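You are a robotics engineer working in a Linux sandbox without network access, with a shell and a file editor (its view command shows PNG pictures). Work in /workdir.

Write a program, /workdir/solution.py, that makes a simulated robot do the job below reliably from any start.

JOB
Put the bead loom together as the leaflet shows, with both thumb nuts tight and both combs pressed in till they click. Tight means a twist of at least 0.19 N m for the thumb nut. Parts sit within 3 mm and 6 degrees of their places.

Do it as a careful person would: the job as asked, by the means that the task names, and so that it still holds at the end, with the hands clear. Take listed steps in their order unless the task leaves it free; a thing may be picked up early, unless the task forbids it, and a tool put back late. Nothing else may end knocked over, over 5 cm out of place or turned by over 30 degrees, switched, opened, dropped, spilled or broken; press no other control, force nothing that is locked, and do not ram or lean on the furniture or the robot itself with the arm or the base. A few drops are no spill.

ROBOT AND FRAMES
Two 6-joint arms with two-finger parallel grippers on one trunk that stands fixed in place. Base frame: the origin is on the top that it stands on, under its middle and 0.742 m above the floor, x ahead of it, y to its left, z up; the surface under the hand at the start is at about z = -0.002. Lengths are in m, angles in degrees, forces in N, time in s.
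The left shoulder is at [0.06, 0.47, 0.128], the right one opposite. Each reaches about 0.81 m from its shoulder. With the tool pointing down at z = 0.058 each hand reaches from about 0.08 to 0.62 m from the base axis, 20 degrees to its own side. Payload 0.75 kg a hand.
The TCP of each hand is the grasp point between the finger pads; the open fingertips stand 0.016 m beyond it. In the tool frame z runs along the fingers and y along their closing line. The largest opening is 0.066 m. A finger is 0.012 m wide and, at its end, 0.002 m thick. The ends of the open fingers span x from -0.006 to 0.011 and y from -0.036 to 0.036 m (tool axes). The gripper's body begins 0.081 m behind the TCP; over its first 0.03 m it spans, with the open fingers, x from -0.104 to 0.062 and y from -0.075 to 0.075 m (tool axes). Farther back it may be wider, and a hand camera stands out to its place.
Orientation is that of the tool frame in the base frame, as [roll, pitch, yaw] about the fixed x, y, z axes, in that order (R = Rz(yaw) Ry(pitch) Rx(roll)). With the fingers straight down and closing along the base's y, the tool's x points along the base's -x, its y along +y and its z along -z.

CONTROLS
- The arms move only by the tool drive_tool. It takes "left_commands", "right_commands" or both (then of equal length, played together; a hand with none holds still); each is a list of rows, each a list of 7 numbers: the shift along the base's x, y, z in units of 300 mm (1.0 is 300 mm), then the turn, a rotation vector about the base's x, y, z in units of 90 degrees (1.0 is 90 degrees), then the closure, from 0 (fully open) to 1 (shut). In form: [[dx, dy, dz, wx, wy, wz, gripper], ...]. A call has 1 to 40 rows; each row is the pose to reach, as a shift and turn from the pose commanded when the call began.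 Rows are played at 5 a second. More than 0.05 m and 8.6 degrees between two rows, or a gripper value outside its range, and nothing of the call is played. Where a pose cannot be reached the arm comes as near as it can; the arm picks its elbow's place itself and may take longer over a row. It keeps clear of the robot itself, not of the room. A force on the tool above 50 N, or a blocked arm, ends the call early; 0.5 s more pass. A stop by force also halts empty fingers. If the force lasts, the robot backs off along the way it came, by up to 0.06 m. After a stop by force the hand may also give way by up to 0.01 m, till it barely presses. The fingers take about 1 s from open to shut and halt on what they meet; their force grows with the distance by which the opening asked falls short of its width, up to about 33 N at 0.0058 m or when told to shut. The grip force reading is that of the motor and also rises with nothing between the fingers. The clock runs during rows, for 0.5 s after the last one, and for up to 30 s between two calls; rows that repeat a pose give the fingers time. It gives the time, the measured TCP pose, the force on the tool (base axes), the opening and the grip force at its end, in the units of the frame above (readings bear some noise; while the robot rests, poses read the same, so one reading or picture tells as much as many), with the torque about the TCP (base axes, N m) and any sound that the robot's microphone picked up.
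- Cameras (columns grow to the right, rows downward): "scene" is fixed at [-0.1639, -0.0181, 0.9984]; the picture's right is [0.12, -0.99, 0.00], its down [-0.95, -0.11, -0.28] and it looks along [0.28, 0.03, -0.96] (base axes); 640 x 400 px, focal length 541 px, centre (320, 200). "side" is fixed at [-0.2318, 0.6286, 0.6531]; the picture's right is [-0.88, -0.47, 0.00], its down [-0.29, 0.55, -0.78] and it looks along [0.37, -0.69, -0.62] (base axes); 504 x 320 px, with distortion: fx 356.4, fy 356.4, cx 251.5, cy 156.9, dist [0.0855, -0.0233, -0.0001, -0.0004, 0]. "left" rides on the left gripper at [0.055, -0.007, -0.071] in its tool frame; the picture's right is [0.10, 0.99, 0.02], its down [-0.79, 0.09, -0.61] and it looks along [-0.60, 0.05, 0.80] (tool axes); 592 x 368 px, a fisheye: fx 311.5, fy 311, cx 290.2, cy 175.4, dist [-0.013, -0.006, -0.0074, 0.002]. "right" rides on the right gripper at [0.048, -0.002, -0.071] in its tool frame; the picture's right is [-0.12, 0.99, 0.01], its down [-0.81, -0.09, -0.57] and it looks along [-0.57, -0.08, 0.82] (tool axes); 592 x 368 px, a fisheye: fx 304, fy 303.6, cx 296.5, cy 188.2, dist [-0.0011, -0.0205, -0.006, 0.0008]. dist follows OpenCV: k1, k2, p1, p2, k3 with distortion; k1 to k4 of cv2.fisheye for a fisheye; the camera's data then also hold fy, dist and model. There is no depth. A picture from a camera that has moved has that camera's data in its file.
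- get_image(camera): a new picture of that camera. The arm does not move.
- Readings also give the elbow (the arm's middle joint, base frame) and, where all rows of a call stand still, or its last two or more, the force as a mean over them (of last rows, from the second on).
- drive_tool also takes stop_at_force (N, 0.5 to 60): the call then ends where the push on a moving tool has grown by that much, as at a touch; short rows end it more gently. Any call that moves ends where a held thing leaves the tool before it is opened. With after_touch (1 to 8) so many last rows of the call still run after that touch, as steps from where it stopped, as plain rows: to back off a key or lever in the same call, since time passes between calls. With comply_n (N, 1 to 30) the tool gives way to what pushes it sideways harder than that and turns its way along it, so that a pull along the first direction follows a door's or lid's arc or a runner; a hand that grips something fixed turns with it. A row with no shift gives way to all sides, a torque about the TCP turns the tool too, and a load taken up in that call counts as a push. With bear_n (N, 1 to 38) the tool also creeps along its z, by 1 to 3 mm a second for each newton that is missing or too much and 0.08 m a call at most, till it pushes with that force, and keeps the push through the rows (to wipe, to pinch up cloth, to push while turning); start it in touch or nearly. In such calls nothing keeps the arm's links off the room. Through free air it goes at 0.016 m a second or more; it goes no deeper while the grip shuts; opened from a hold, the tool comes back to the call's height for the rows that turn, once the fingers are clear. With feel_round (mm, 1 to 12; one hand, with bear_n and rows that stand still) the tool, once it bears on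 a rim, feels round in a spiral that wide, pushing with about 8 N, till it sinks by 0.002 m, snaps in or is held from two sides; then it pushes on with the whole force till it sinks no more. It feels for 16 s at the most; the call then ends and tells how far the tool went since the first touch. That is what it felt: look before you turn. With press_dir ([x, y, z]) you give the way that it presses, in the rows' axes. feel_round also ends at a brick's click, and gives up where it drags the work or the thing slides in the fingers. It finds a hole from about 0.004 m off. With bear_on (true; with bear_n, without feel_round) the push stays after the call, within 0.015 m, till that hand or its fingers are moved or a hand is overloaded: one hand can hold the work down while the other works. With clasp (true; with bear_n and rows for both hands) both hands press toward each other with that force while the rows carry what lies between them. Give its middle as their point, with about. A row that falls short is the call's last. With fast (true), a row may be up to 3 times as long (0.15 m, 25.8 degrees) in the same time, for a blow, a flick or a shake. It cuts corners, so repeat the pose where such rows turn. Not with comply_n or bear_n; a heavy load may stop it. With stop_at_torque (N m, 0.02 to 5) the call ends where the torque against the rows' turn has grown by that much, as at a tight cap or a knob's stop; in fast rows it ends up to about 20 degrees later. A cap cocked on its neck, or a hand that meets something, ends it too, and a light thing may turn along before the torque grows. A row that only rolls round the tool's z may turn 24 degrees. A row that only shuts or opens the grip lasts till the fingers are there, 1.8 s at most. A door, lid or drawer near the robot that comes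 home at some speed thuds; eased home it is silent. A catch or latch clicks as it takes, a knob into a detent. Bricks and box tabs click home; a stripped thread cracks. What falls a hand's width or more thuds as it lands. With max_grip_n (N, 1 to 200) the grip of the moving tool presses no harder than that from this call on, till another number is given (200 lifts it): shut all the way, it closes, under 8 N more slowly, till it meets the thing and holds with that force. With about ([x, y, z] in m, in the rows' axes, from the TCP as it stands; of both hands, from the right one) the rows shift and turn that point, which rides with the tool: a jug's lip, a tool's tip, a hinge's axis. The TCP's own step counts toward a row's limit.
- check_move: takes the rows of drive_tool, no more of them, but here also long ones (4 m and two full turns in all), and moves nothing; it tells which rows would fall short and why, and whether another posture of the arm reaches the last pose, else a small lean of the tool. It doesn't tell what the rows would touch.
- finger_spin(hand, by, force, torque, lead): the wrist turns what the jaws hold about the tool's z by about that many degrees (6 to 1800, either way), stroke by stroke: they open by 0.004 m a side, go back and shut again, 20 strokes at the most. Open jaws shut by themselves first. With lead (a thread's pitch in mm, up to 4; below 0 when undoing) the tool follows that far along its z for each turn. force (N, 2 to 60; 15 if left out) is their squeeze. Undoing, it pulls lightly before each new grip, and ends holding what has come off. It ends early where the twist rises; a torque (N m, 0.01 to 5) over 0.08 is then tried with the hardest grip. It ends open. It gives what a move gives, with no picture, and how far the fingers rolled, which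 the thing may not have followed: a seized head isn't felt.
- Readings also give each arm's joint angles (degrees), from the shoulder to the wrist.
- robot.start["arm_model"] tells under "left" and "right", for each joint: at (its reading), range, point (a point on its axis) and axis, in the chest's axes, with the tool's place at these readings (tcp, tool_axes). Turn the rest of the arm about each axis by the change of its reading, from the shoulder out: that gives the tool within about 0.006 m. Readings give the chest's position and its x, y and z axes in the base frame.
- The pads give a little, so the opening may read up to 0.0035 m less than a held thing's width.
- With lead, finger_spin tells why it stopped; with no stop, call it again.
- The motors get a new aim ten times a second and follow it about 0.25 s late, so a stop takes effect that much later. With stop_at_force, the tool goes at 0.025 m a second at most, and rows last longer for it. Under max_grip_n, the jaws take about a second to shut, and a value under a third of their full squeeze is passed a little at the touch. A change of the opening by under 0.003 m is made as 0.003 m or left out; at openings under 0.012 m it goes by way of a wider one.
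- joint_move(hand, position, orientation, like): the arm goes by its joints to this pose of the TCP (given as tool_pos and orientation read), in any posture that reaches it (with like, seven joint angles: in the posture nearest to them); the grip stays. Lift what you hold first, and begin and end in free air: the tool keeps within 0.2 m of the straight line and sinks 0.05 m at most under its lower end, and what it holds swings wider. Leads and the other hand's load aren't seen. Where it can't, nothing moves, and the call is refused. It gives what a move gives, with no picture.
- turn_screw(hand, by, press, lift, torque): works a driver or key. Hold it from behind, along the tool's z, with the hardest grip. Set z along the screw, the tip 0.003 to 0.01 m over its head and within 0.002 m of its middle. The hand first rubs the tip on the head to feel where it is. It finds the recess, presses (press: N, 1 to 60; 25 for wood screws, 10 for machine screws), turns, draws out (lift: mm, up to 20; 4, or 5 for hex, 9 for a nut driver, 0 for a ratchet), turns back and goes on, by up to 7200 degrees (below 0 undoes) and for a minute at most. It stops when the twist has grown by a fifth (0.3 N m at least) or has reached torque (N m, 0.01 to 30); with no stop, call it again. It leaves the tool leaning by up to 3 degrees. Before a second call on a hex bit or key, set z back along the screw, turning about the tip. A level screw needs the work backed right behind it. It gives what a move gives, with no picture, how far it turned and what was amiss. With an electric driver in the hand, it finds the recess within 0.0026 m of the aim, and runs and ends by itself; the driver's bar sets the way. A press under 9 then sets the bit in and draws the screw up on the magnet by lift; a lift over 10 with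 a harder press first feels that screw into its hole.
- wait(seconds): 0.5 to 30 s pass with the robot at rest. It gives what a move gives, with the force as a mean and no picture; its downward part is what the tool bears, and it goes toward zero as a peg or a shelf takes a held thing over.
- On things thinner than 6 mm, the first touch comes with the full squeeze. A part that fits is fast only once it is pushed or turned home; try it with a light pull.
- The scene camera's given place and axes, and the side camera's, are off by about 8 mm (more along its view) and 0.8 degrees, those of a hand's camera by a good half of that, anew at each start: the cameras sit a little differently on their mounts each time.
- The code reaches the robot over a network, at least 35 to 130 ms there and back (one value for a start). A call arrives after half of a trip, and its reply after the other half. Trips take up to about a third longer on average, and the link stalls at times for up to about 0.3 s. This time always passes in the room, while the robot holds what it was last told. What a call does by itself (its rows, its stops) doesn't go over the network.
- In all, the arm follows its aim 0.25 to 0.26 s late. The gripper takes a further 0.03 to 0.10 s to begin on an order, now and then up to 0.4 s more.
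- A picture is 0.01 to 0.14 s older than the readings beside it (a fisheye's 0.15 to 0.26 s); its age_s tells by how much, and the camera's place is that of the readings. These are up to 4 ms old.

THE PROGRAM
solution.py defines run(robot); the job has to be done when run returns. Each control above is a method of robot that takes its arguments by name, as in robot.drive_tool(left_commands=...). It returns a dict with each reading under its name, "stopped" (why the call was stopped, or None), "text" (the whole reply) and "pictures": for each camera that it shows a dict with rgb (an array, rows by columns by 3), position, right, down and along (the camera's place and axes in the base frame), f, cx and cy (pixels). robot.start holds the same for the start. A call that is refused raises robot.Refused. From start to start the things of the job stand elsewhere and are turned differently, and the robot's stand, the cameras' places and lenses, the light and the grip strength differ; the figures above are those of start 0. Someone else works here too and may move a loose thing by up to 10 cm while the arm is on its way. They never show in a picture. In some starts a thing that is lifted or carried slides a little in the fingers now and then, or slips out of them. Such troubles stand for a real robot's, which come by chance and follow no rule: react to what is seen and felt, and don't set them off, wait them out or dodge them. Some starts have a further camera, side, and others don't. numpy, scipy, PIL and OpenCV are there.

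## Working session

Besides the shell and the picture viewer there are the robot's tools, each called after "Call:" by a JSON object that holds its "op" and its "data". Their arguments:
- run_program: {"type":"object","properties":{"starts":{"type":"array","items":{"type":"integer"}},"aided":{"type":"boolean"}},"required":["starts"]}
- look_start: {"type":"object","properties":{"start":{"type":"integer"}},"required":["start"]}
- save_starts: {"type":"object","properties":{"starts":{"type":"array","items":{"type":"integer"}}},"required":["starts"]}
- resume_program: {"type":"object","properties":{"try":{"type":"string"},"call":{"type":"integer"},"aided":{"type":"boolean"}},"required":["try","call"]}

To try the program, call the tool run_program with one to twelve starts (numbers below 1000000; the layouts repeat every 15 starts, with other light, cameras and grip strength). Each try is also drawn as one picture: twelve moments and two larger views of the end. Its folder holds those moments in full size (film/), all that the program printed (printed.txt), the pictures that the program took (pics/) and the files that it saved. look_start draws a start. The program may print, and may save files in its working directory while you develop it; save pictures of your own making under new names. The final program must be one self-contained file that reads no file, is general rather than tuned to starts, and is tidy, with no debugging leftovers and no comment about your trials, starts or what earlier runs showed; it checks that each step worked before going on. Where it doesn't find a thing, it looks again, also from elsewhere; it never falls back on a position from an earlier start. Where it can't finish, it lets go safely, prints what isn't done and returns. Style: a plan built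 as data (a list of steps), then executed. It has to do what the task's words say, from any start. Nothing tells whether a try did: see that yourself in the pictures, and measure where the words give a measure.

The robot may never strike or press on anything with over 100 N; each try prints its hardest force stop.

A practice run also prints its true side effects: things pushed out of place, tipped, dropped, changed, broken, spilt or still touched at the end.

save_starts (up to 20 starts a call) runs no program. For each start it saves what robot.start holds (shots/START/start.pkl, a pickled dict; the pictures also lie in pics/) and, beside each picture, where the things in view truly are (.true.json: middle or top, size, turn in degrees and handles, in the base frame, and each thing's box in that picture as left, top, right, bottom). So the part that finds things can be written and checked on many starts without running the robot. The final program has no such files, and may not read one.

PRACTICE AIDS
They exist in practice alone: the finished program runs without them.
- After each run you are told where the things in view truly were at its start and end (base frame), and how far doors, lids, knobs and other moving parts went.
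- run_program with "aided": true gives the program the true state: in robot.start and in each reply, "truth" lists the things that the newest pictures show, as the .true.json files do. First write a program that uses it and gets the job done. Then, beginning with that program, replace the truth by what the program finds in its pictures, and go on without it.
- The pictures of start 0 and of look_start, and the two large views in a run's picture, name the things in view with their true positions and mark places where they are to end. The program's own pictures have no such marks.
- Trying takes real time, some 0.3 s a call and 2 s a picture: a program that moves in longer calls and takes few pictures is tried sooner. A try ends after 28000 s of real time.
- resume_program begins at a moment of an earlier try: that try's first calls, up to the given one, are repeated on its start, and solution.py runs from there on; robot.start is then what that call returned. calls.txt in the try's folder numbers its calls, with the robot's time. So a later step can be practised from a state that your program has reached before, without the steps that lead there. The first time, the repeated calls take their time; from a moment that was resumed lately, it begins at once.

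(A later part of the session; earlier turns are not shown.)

View /tmp/m1.png

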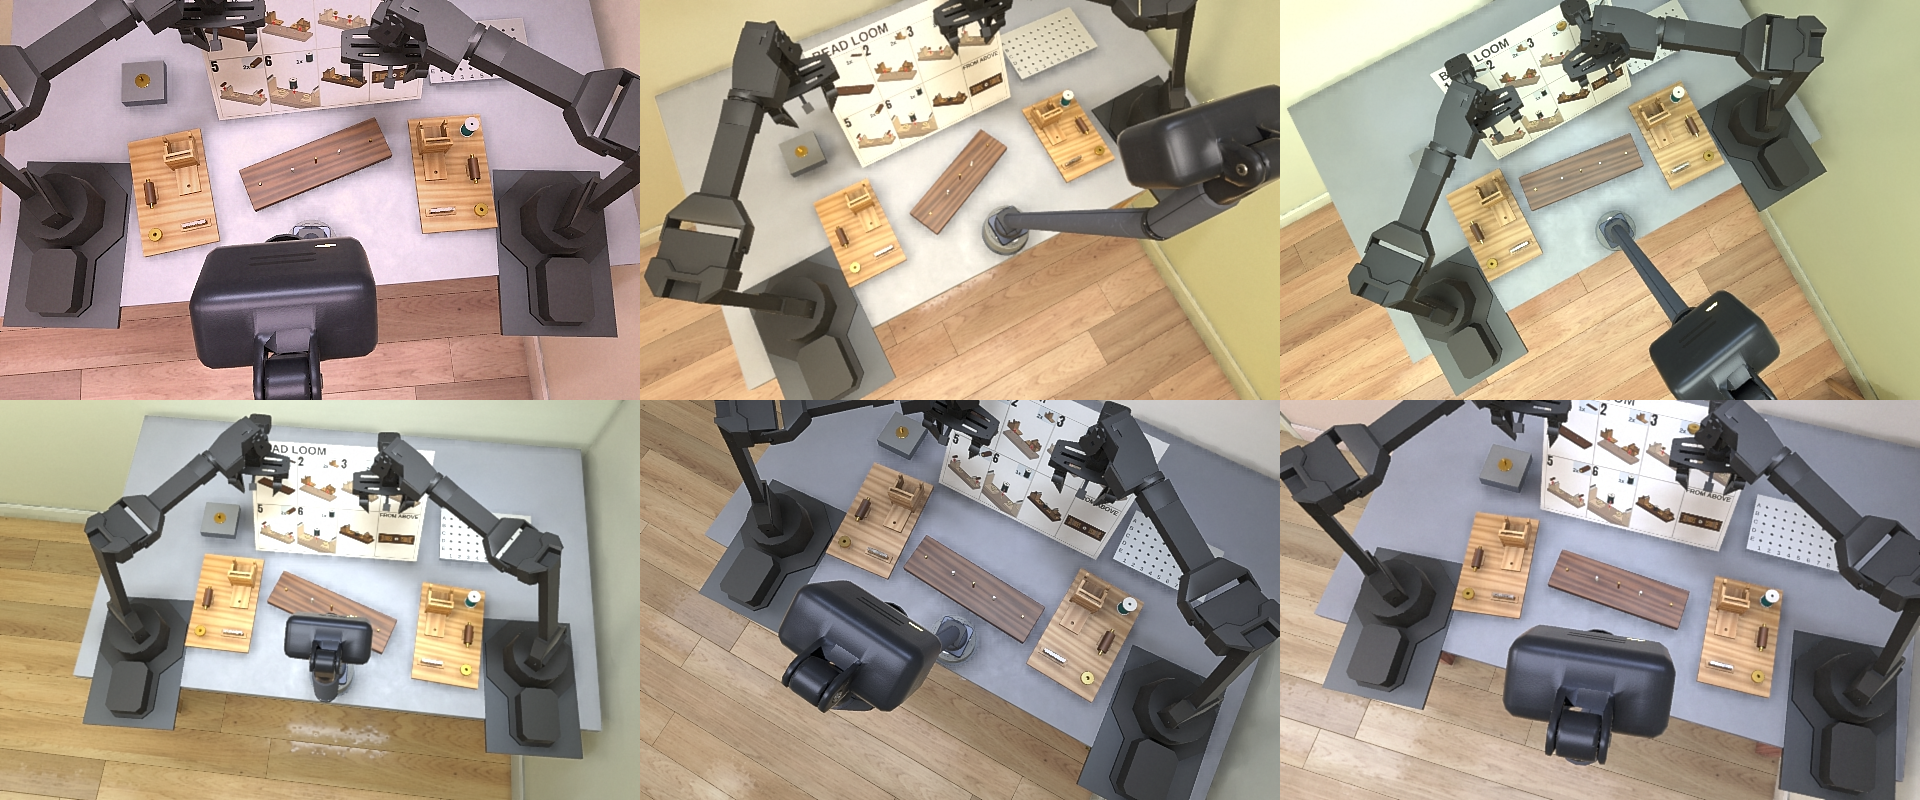

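```bash
mkdir -p /workdir/dev; cd /workdir; cat > dev/explib.py <<'E'
import numpy as np, pickle, time
from scipy.spatial.transform import Rotation as Rot
def rpy(v): return Rot.from_euler('xyz', v, degrees=True).as_matrix()
def rv(v): return Rot.from_rotvec(np.radians(v)).as_matrix()
DOWN = rpy([180,0,180])
def down(yaw, pitch=0, roll=0):
    return rv([0,0,yaw]) @ rv([0,-pitch,0]) @ rv([roll,0,0]) @ DOWN
class X:
    def __init__(s, robot):
        s.r=robot; s.last=robot.start; s.log=[]
        s.p={h:np.array(s.last[h+'_tool_pos']) for h in('left','right')}
        s.R={h:rpy(s.last[h+'_orientation']) for h in('left','right')}
        s.g={'left':0.,'right':0.}
    def move(s,h,p=None,R=None,g=None,step=0.03,hold=1,verbose=False,**kw):
        p=s.p[h] if p is None else np.array(p,float); R=s.R[h] if R is None else R; g=s.g[h] if g is None else g
        d=p-s.p[h]; w=np.degrees(Rot.from_matrix(R@s.R[h].T).as_rotvec())
        n=int(max(1,np.ceil(np.linalg.norm(d)/step),np.ceil(np.linalg.norm(w)/7)))
        n=min(n,40-hold)
        rows=[list(d*min(1,(i+1)/n)/0.3)+list(w*min(1,(i+1)/n)/90)+[g] for i in range(n+hold)]
        t=time.time()
        o=s.r.drive_tool(**{h+'_commands':[[float(x) for x in r] for r in rows]},**kw)
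        s.p[h]=p; s.R[h]=R; s.g[h]=g; s.last=o
        e=np.array(o[h+'_tool_pos'])-p; er=np.degrees(Rot.from_matrix(rpy(o[h+'_orientation'])@R.T).as_rotvec())
        print(f"t={o['time']} {h} cmd {p.round(4)} err {(e*1000).round(1)} {er.round(1)} F {o[h+'_contact_force']} M {o[h+'_moment']} w {o[h+'_grip_width']} q {o[h+'_joint angles']} stop {o['stopped']} real {time.time()-t:.1f}")
        if verbose: print(o['text'], list(o.keys()), type(o['pictures']), list(o['pictures'].keys()))
        return o
    def shot(s,cam,tag):
        t=time.time()
        o=s.r.get_image(camera=cam)
        pic=dict(o['pictures'][cam]); pic['rgb']=np.array(pic['rgb'])
        s.log.append(dict(tag=tag,cam=cam,pic=pic,read={k:v for k,v in s.last.items() if k!='pictures'},o={k:v for k,v in o.items() if k!='pictures'}))
        print('shot',len(s.log)-1,tag,cam,f'{time.time()-t:.1f}')
        return o
    def save(s): pickle.dump(s.log,open('log.pkl','wb'))
E
cat dev/explib.py > solution.py; cat >> solution.py <<'E'
def run(robot):
    x=X(robot)
    print([m for m in dir(robot) if not m.startswith('_')])
    try:
        x.move('right',[0.22,-0.25,0.22],verbose=True)
        x.move('left',[0.25,0.2,0.26])
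        o=x.shot('scene','s'); print(o['text'],list(o.keys())); print(o.get('truth'))
        for y in (0.19,0.09,-0.01,-0.11):
            x.move('left',[0.42,y,0.25],down(0,25),hold=3); x.shot('left','leaf')
        x.move('left',[0.34,-0.05,0.22],down(0,25))
        x.move('right',[0.2,-0.35,0.22])
        for y in (-0.11,-0.01,0.09,0.19):
            x.move('left',[0.345,y,0.13],down(0,25),hold=3); x.shot('left','leaf')
        x.move('left',[0.25,0.25,0.2],down(0))
        for p,yaw,pit in (([0.26,-0.22,0.12],0,0),([0.2,-0.22,0.12],0,0),([0.236,-0.24,0.12],-90,0),([0.236,-0.20,0.12],90,0),([0.236,-0.21,0.125],90,25),([0.26,-0.20,0.12],45,0),([0.22,-0.20,0.12],135,0),
                          ([0.30,-0.30,0.10],0,0),([0.21,-0.30,0.09],0,0),([0.194,-0.29,0.1],90,0),([0.12,-0.30,0.07],45,0),([0.11,-0.21,0.07],90,0),([0.125,-0.223,0.07],0,0),([0.125,-0.223,0.13],0,0),
                          ([0.17,-0.09,0.09],0,0),([0.17,0.0,0.09],0,0),([0.14,0.0,0.09],90,0),([0.145,-0.08,0.09],90,0),([0.145,-0.08,0.09],0,0),([0.145,-0.08,0.09],-90,0)):
            x.move('right',p,down(yaw,pit),hold=3); x.shot('right','part')
    finally:
        x.save()
E
```

```text
(no output)
```

Call:
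{"op": "run_program", "data": {"starts": [0], "aided": true}}

```text
start 0: the program ran to its end; ended at 92 s after 62 calls; force stops 0; side effects: none; picture: runs/002_start0/film.png
truly, at the start (base frame, m): loom base middle [0.138, 0.01, 0.024], turned -85.0 degrees; loom end middle [0.181, 0.246, 0.042], turned 8.0 degrees; roller middle [0.127, 0.32, 0.02], turned -82.0 degrees; loom end middle [0.236, -0.221, 0.042], turned 1.0 degrees; roller middle [0.194, -0.302, 0.02], turned -89.0 degrees; thread spool middle [0.283, -0.3, 0.031], turned -89.0 degrees; warp comb middle [0.056, 0.228, 0.022], turned 8.0 degrees; thumb nut middle [0.039, 0.307, 0.022], turned 98.0 degrees; warp comb middle [0.109, -0.223, 0.022], turned 1.0 degrees; thumb nut middle [0.105, -0.304, 0.022], turned 91.0 degrees; loom leaflet middle [0.421, 0.037, 0.13], turned -87.0 degrees; right loom parts board middle [0.193, -0.258, 0.008], turned -89.0 degrees; brooch back middle [0.361, 0.37, 0.033], turned -84.0 degrees; left loom parts board middle [0.134, 0.276, 0.008], turned -82.0 degrees; wire jig plate middle [0.451, -0.324, 0.006], turned -84.0 degrees; steel bench block middle [0.361, 0.37, 0.011], turned -84.0 degrees
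truly, at the end (base frame, m): loom base middle [0.138, 0.01, 0.024], turned -85.0 degrees; loom end middle [0.181, 0.246, 0.042], turned 8.0 degrees; roller middle [0.127, 0.32, 0.02], turned -82.0 degrees; loom end middle [0.236, -0.221, 0.042], turned 1.0 degrees; roller middle [0.194, -0.302, 0.02], turned -89.0 degrees; thread spool middle [0.283, -0.3, 0.031], turned -89.0 degrees; warp comb middle [0.056, 0.228, 0.022], turned 8.0 degrees; thumb nut middle [0.039, 0.307, 0.022], turned 98.0 degrees; warp comb middle [0.109, -0.223, 0.022], turned 1.0 degrees; thumb nut middle [0.105, -0.304, 0.022], turned 91.0 degrees; right loom parts board middle [0.193, -0.258, 0.008], turned -89.0 degrees; brooch back middle [0.361, 0.37, 0.033], turned -84.0 degrees; steel bench block middle [0.361, 0.37, 0.011], turned -84.0 degrees; left loom parts board middle [0.134, 0.276, 0.008], turned -82.0 degrees; loom leaflet middle [0.421, 0.037, 0.13], turned -87.0 degrees; wire jig plate middle [0.451, -0.324, 0.006], turned -84.0 degrees
. ] F [6.3, 6.8, 0.6] M [-0.14, 0.16, -0.01] w 0.0661 q [48.6, -18.9, 0.0, 136.0, 0.1, 63.0, 48.4] stop None real 1.1
shot 17 part right 0.7
t=61.7 right cmd [ 0.194 -0.29   0.1  ] err [-3.1 -2.9  1.8] [-0.7  2.   0.1] F [1.5, 1.4, -6.2] M [0.16, -0.06, -0.04] w 0.0661 q [52.4, -19.6, 0.0, 135.1, 1.3, 66.3, -38.2] stop None real 2.0
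shot 18 part right 0.8
t=64.5 right cmd [ 0.12 -0.3   0.07] err [-1.3 -1.6  6.7] [ 0.2  0.5 -0.1] F [4.1, 7.6, 0.5] M [-0.21, 0.11, 0.02] w 0.0661 q [70.2, -27.1, 0.0, 146.2, 0.7, 61.0, 24.9] stop None real 1.4
shot 19 part right 0.7
t=67.3 right cmd [ 0.11 -0.21  0.07] err [-0.1 -4.   8. ] [ 0.   1.1 -0.5] F [-1.0, -8.7, -0.6] M [0.07, -0.07, -0.01] w 0.0661 q [78.1, -10.3, 0.0, 131.6, 1.3, 58.9, -12.1] stop None real 1.5
shot 20 part right 0.8
t=71.3 right cmd [ 0.125 -0.223  0.07 ] err [-1.1 -1.7  2.9] [-0.3 -0.2  0.7] F [2.0, 8.9, -0.7] M [-0.22, 0.09, -0.01] w 0.0661 q [75.6, -11.0, 0.0, 133.5, -0.3, 57.7, 75.0] stop None real 2.0
shot 21 part right 0.7
t=73.2 right cmd [ 0.125 -0.223  0.13 ] err [-1.3 -2.6 -0.2] [-0.8 -0.4  0.1] F [1.0, 2.2, -6.1] M [0.24, -0.02, 0.01] w 0.0661 q [75.8, -16.3, 0.0, 126.4, -0.5, 70.6, 75.9] stop None real 0.9
shot 22 part right 0.7
t=75.6 right cmd [ 0.17 -0.09  0.09] err [-3.9 -2.6  5.8] [ 0.3 -0.6  0. ] F [-3.9, -8.7, -1.3] M [-0.04, 0.06, -0.02] w 0.0661 q [74.5, 10.7, 0.0, 102.1, -0.5, 66.8, 74.6] stop None real 1.2
shot 23 part right 0.7
t=77.6 right cmd [0.17 0.   0.09] err [ 0.6 -0.8  4.7] [ 0.4 -0.7  0. ] F [-1.9, -12.1, -1.7] M [0.22, 0.02, 0.03] w 0.0661 q [76.9, 27.1, 0.0, 77.1, -0.5, 75.3, 77.0] stop None real 1.0
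shot 24 part right 0.7
t=81.6 right cmd [0.14 0.   0.09] err [ 0.6 -2.7 -3.3] [-1.   1.3 -0.4] F [0.7, 0.4, -2.2] M [0.26, -0.01, -0.05] w 0.0661 q [79.8, 27.1, 0.0, 78.7, 1.1, 75.5, -10.2] stop None real 2.0
shot 25 part right 0.8
t=83.6 right cmd [ 0.145 -0.08   0.09 ] err [-3.9 -0.3 -2.5] [-1.7  1.4  0.1] F [1.5, 11.5, -0.7] M [-0.23, 0.03, 0.01] w 0.0661 q [77.7, 13.8, 0.0, 99.4, 1.1, 68.8, -12.8] stop None real 0.9
shot 26 part right 0.7
t=87.6 right cmd [ 0.145 -0.08   0.09 ] err [-0.4 -2.9 -5. ] [-1.2 -0.2 -0.1] F [3.2, 11.4, -2.3] M [0.03, 0.03, -0.01] w 0.0661 q [77.9, 13.1, 0.0, 100.8, -0.5, 67.2, 78.1] stop None real 2.0
shot 27 part right 0.7
t=91.6 right cmd [ 0.145 -0.08   0.09 ] err [-1.6 -4.4 -0.1] [-2.5 -0.7  0.3] F [-1.9, -4.9, -2.5] M [0.23, -0.13, 0.04] w 0.0661 q [78.4, 13.1, 0.0, 99.9, -1.3, 69.2, 168.5] stop None real 1.9
shot 28 part right 0.7
```

```bash
cd /workdir; ls runs/ runs/002_start0 runs/002_start0/pics | head -70; cut -c1-700 runs/002_start0/printed.txt | head -70; head -20 runs/002_start0/calls.txt | cut -c1-200
```

```text
runs/:
002_start0

runs/002_start0:
calls.txt
film
film.png
log.pkl
pics
printed.txt
solution.py

runs/002_start0/pics:
000_left.json
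000_left.png
000_right.json
000_right.png
000_scene.json
000_scene.png
000_side.json
000_side.png
003_scene.json
003_scene.png
005_left.json
005_left.png
007_left.json
007_left.png
010_left.json
010_left.png
012_left.json
012_left.png
017_left.json
017_left.png
019_left.json
019_left.png
021_left.json
021_left.png
024_left.json
024_left.png
027_right.json
027_right.png
030_right.json
030_right.png
032_right.json
032_right.png
035_right.json
035_right.png
037_right.json
037_right.png
040_right.json
040_right.png
042_right.json
042_right.png
045_right.json
045_right.png
047_right.json
047_right.png
050_right.json
050_right.png
052_right.json
052_right.png
055_right.json
055_right.png
057_right.json
057_right.png
060_right.json
060_right.png
062_right.json
062_right.png
064_right.json
['Refused', 'start']
t=2.2 right cmd [ 0.22 -0.25  0.22] err [1.3 2.3 2.9] [0. 0. 0.] F [5.1, 7.5, 2.6] M [0.09, -0.06, -0.02] w 0.0661 q [54.0, -15.5, 0.0, 107.5, 0.1, 88.7, 53.9] stop None real 1.2
time: 2.2
left_tool_pos: [0.3072, 0.1769, 0.2601]
left_orientation: [179.5, -0.5, -180.0]
left_contact_force: [-2.0, 2.7, -2.1]
left_moment: [-0.01, -0.05, 0.03]
left_grip_width: 0.0661
left_gripper_force: 0.1
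left_joint angles: [49.8, 5.6, 0.0, 76.9, 0.1, 98.2, 49.8]
left_elbow: [0.1171, 0.4021, 0.4211]
right_tool_pos: [0.2213, -0.2477, 0.2229]
right_orientation: [-179.5, -0.4, 180.0]
right_contact_force: [5.1, 7.5, 2.6]
right_moment: [0.09, -0.06, -0.02]
right_grip_width: 0.0661
right_gripper_force: 0.0
right_joint angles: [54.0, -15.5, 0.0, 107.5, 0.1, 88.7, 53.9]
right_elbow: [0.047, -0.4879, 0.4329]
right joints allow a turn about the tool's z of: [120.0, -230.0]
chest position: [-0.0001, -0.0001, 0.1282]
chest axes: [[1.0, 0.0, 0.0], [0.0, 1.0, 0.0], [0.0, 0.0, 1.0]] ['stopped', 'text', 'time', 'left_tool_pos', 'left_orientation', 'left_contact_force', 'left_moment', 'left_grip_width', 'left_gripper_force', 'left_joint angles', 'left_elbow', 'right_tool_pos', 'right_orientation', 'right_contact_force', 'right_moment', 'right_grip_width', 'right_gripper_force', 'right_joint angles', 'right_elbow', "right joints allow a turn about the tool's z of", 'chest position', 'chest axes', 'truth', 'pictures'] <class 'dict'> []
t=3.7 left cmd [0.25 0.2  0.26] err [ 1.4 -1.5 -1.4] [ 0.6  0.4 -0. ] F [6.5, -7.4, 4.6] M [0.21, 0.08, -0.02] w 0.0661 q [54.7, -4.0, 0.0, 88.9, 0.1, 96.5, 54.7] stop None real 0.8
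shot 0 s scene 0.6
taken ['stopped', 'text', 'taken', 'truth', 'pictures']
[{'name': 'loom base', 'centre': [0.138, 0.01, 0.024], 'size': [0.314, 0.094, 0.052], 'yaw': -85.0, 'tilt': 0, 'foot_top_z': [-0.002, 0.05]}, {'name': 'loom end', 'centre': [0.181, 0.246, 0.042], 'size': [0.117, 0.059, 0.063], 'yaw': 8.0, 'tilt': 0, 'foot_top_z': [0.01, 0.073]}, {'name': 'roller', 'centre': [0.127, 0.32, 0.02], 'size': [0.021, 0.063, 0.021], 'yaw': -82.0, 'tilt': 0, 'foot_top_z': [0.01, 0.031]}, {'name': 'loom end', 'centre': [0.236, -0.221, 0.042], 'size': [0.117, 0.059, 0.063], 'yaw': 1.0, 'tilt': 0, 'foot_top_z': [0.01, 0.073]}, {'name': 'roller', 'centre': [0.194, -0.302, 0.02], 'size': [0.021, 0.063, 0.021], 'yaw': -89.0, 'tilt': 0, 'foot_top_z': [0.01, 0.031]}, {'name'
t=6.3 left cmd [0.42 0.19 0.25] err [-2.9  5.   0.9] [-0.1  0.6 -0.2] F [-7.5, 7.0, -3.7] M [0.16, 0.28, 0.12] w 0.0661 q [45.0, 5.6, 0.0, 82.2, -17.4, 75.0, 46.6] stop None real 1.4
shot 1 leaf left 0.8
t=8.5 left cmd [0.42 0.09 0.25] err [ 0.7  2.7 -1.1] [-0.1  0.2 -0.4] F [-8.3, 12.1, -6.7] M [-0.21, -0.12, -0.17] w 0.0661 q [53.6, 22.8, 0.0, 57.8, -19.6, 84.2, 52.5] stop None real 1.1
shot 2 leaf left 0.7
t=10.1 left cmd [ 0.42 -0.01  0.25] err [ 2.9 33.   1.3] [-0.7 -0.2 -0.2] F [-1.0, 2.9, 0.1] M [-0.2, -0.1, -0.07] w 0.0661 q [58.0, 47.6, 0.0, 13.3, -21.3, 103.4, 50.0] stop None real 0.8
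shot 3 leaf left 0.7
t=11.1 left cmd [ 0.42 -0.11  0.25] err [  2.  132.4  -3.1] [-0.1  0.1 -0.2] F [-1.9, 5.0, -0.5] M [-0.19, -0.08, -0.08] w 0.0661 q [58.1, 48.0, 0.0, 13.4, -21.4, 103.7, 50.0] stop None real 0.5
shot 4 leaf left 0.7
t=13.4 left cmd [ 0.34 -0.05  0.22] err [ -0.4 132.3 -13.9] [ 1.6  0.9 -0.2] F [4.4, -9.7, 1.8] M [0.21, 0.19, 0.09] w 0.0661 q [63.2, 16.0, 0.0, 76.2, -22.4, 78.5, 65.3] stop None real 1.2
t=15.1 right cmd [ 0.2  -0.35  0.22] err [2.8 0.4 5.9] [ 0.5 -0.2 -0. ] F [4.8, 5.8, 3.2] M [0.15, -0.21, -0.01] w 0.0661 q [40.0, -32.8, 0.0, 120.3, 0.2, 92.7, 40.0] stop None real 0.9
t=17.1 left cmd [ 0.345 -0.11   0.13 ] err [ -4.  137.2  -1.2] [ 0.5  0.3 -0.2] F [-4.9, 11.3, -1.0] M [0.19, 0.15, 0.08] w 0.0661 q [66.0, 27.5, 0.0, 73.4, -24.0, 70.5, 72.0] stop None real 1.1
shot 5 leaf left 0.7
t=19.4 left cmd [ 0.345 -0.01   0.13 ] err [ -6.4 133.   -8.8] [ 1.   0.8 -0.1] F [5.6, -10.3, 0.2] M [0.24, 0.11, 0.16] w 0.0661 q [60.7, 12.0, 0.0, 98.6, -24.8, 60.2, 71.0] stop None real 1.1
shot 6 leaf left 0.7
t=21.6 left cmd [0.345 0.09  0.13 ] err [ -4.  131.2  -4.9] [ 0.5  0.6 -0.2] F [5.2, -8.6, 0.0] M [0.24, 0.09, 0.08] w 0.0661 q [51.6, -2.6, 0.0, 116.9, -24.3, 52.9, 63.8] stop None real 1.1
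shot 7 leaf left 0.7
t=23.8 left cmd [0.345 0.19  0.13 ] err [ -4.6 133.9  -1.6] [ 0.1  0.7 -0.3] F [5.5, -5.2, 0.6] M [0.25, 0.13, 0.07] w 0.0661 q [36.4, -16.4, 0.0, 130.4, -19.3, 47.7, 46.8] stop None real 1.0
shot 8 leaf left 0.8
t=25.8 left cmd [0.25 0.25 0.2 ] err [ -3.2 135.6  -0.9] [-0.4  0.6  0.2] F [1.1, -1.1, -6.2] M [-0.06, -0.29, 0.0] w 0.0661 q [23.7, -28.9, 0.0, 122.8, 0.7, 86.5, 23.8] stop None real 1.0
t=28.3 right cmd [ 0.26 -0.22  0.12] err [-2.8 -1.   7.4] [ 0.4 -0.3 -0.2] F [-4.3, -6.4, 0.1] M [-0.22, 0.15, 0.05] w 0.0661 q [51.6, -4.7, 0.0, 115.1, 0.1, 69.1, 51.7] stop None real 1.3
shot 9 part right 0.7
t=30.1 right cmd [ 0.2  -0.22  0.12] err [1.7 0.7 1.3] [-0.4  0.1 -0.1] F [5.9, 8.5, 0.4] M [-0.15, 0.18, 0.01] w 0.0661 q [60.6, -9.1, 0.0, 121.2, -0.1, 68.4, 60.6] stop None real 0.9
shot 10 part right 0.8
t=34.1 right cmd [ 0.236 -0.24   0.12 ] err [-3.5 -2.8  4.1] [-1.6 -0.4  0.4] F [-1.5, -1.1, -1.6] M [-0.1, 0.07, 0.0] w 0.0661 q [53.7, -9.4, 0.0, 120.9, -1.3, 69.5, 143.7] stop None real 2.0
shot 11 part right 0.8
t=40.7 right cmd [ 0.236 -0.2    0.12 ] err [-1.8 -4.   5.5] [ 0.3  1.4 -0.4] F [-2.8, -5.0, -0.5] M [-0.03, 0.06, -0.05] w 0.0661 q [56.0, -3.9, 0.0, 114.6, 1.4, 69.8, -34.1] stop None real 3.5
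shot 12 part right 0.8
t=42.9 right cmd [ 0.236 -0.21   0.125] err [-1.5 -1.2  1.7] [-0.4  1.8  0.5] F [5.5, 6.3, -0.5] M [-0.1, 0.07, 0.11] w 0.0661 q [44.2, -15.1, 0.0, 129.7, 24.1, 51.6, -58.8] stop None real 1.1
shot 13 part right 0.8
t=45.9 right cmd [ 0.26 -0.2   0.12] err [-2.5 -5.   5.6] [ 0.9  0.6 -0.3] F [-4.7, -6.8, -3.6] M [0.25, -0.12, 0.0] w 0.0661 q [52.7, -2.1, 0.0, 112.5, 1.0, 69.4, 7.6] stop None real 1.5
shot 14 part right 0.8
t=50.0 right cmd [ 0.22 -0.2   0.12] err [ 0.6 -1.1  1.1] [-1.6  2.  -0.3] F [5.6, 7.8, -1.2] M [0.26, -0.08, -0.03] w 0.0661 q [58.6, -3.2, 0.0, 114.8, 0.9, 70.8, -76.5] stop None real 2.0
shot 15 part right 0.8
t=55.4 right cmd [ 0.3 -0.3  0.1] err [-1.  -0.2  4. ] [0.3 0.  0.5] F [5.2, 4.3, 2.2] M [-0.1, 0.27, 0.0] w 0.0661 q [35.2, -7.1, 0.0, 122.6, 0.3, 64.4, 34.6] stop None real 2.7
shot 16 part right 0.7
t=57.6 right cmd [ 0.21 -0.3   0.09] err [-0.8 -0.3  4.8] [ 0.1  0.1 -0. ] F [6.3, 6.8, 0.6] M [-0.14, 0.16, -0.01] w 0.0661 q [48.6, -18.9, 0.0, 136.0, 0.1, 63.0, 48.4] stop None real 1.1
shot 17 part right 0.7
t=61.7 right cmd [ 0.194 -0.29   0.1  ] err [-3.1 -2.9  1.8] [-0.7  2.   0.1] F [1.5, 1.4, -6.2] M [0.16, -0.06, -0.04] w 0.0661 q [52.4, -19.6, 0.0, 135.1, 1.3, 66.3, -38.2] stop None real 2.0
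shot 18 part right 0.8
t=64.5 right cmd [ 0.12 -0.3   0.07] err [-1.3 -1.6  6.7] [ 0.2  0.5 -0.1] F [4.1, 7.6, 0.5] M [-0.21, 0.11, 0.02] w 0.0661 q [70.2, -27.1, 0.0, 146.2, 0.7, 61.0, 24.9] stop None real 1.4
shot 19 part right 0.7
t=67.3 right cmd [ 0.11 -0.21  0.07] err [-0.1 -4.   8. ] [ 0.   1.1 -0.5] F [-1.0, -8.7, -0.6] M [0.07, -0.07, -0.01] w 0.0661 q [78.1, -10.3, 0.0, 131.6, 1.3, 58.9, -12.1] stop None real 1.5
shot 20 part right 0.8
t=71.3 right cmd [ 0.125 -0.223  0.07 ] err [-1.1 -1.7  2.9] [-0.3 -0.2  0.7] F [2.0, 8.9, -0.7] M [-0.22, 0.09, -0.01] w 0.0661 q [75.6, -11.0, 0.0, 133.5, -0.3, 57.7, 75.0] stop None real 2.0
1 2.2 s drive_tool
2 3.7 s drive_tool
3 3.8 s get_image
4 6.3 s drive_tool
5 6.5 s get_image
6 8.5 s drive_tool
7 8.7 s get_image
8 10.1 s drive_tool
9 10.3 s get_image
10 11.1 s drive_tool
11 11.3 s get_image
12 13.4 s drive_tool
13 15.1 s drive_tool
14 17.1 s drive_tool
15 17.3 s get_image
16 19.4 s drive_tool
17 19.5 s get_image
18 21.6 s drive_tool
19 21.7 s get_image
20 23.8 s drive_tool
```

```bash
cd /workdir; cat > dev/mont.py <<'E'
import sys,pickle,numpy as np,cv2
def mont(ims,cols,out,scale=1.0,flip=True,labels=None):
    ims=[cv2.resize(np.ascontiguousarray(i[::-1,::-1] if flip else i),None,fx=scale,fy=scale,interpolation=cv2.INTER_CUBIC) for i in ims]
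    h=max(i.shape[0] for i in ims); w=max(i.shape[1] for i in ims)
    rows=(len(ims)+cols-1)//cols
    W=np.zeros((rows*h,cols*w,3),np.uint8)
    for k,i in enumerate(ims):
        if labels: cv2.putText(i,str(labels[k]),(5,18),0,0.6,(0,255,0),2)
        W[k//cols*h:k//cols*h+i.shape[0],k%cols*w:k%cols*w+i.shape[1]]=i
    cv2.imwrite(out,W[:,:,::-1])
if __name__=='__main__':
    L=pickle.load(open(sys.argv[1]+'/log.pkl','rb'))
    idx=eval(sys.argv[2])
    mont([L[i]['pic']['rgb'] for i in idx],int(sys.argv[3]),'/tmp/m.jpg',float(sys.argv[4]),labels=list(idx))
E
python3 dev/mont.py runs/002_start0 "[1,2,3,5]" 2 1.5
```

```text
(no output)
```

View /tmp/m.jpg

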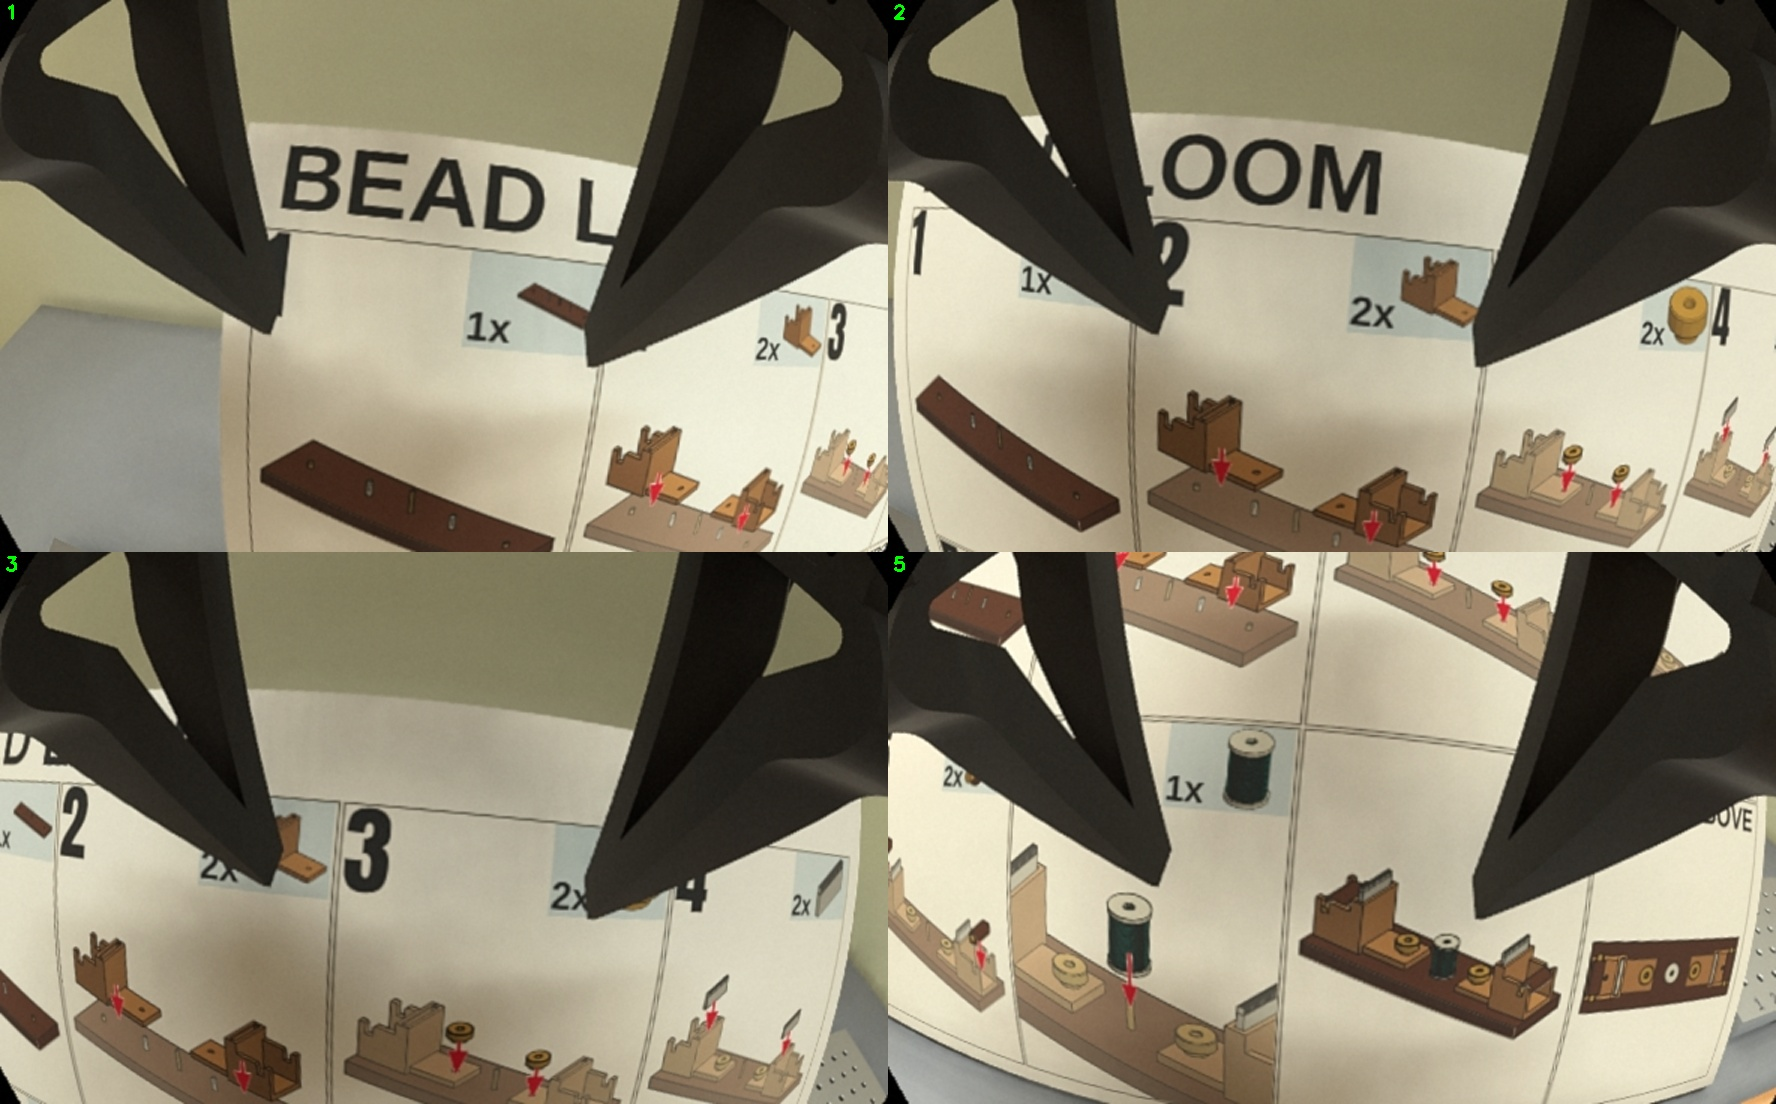

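```bash
cd /workdir; python3 dev/mont.py runs/002_start0 "[9,10,11,12,13,15]" 2 1.5; cp /tmp/m.jpg /tmp/m2.jpg; python3 dev/mont.py runs/002_start0 "[17,18,19,20,21,26]" 2 1.5
```

```text
(no output)
```

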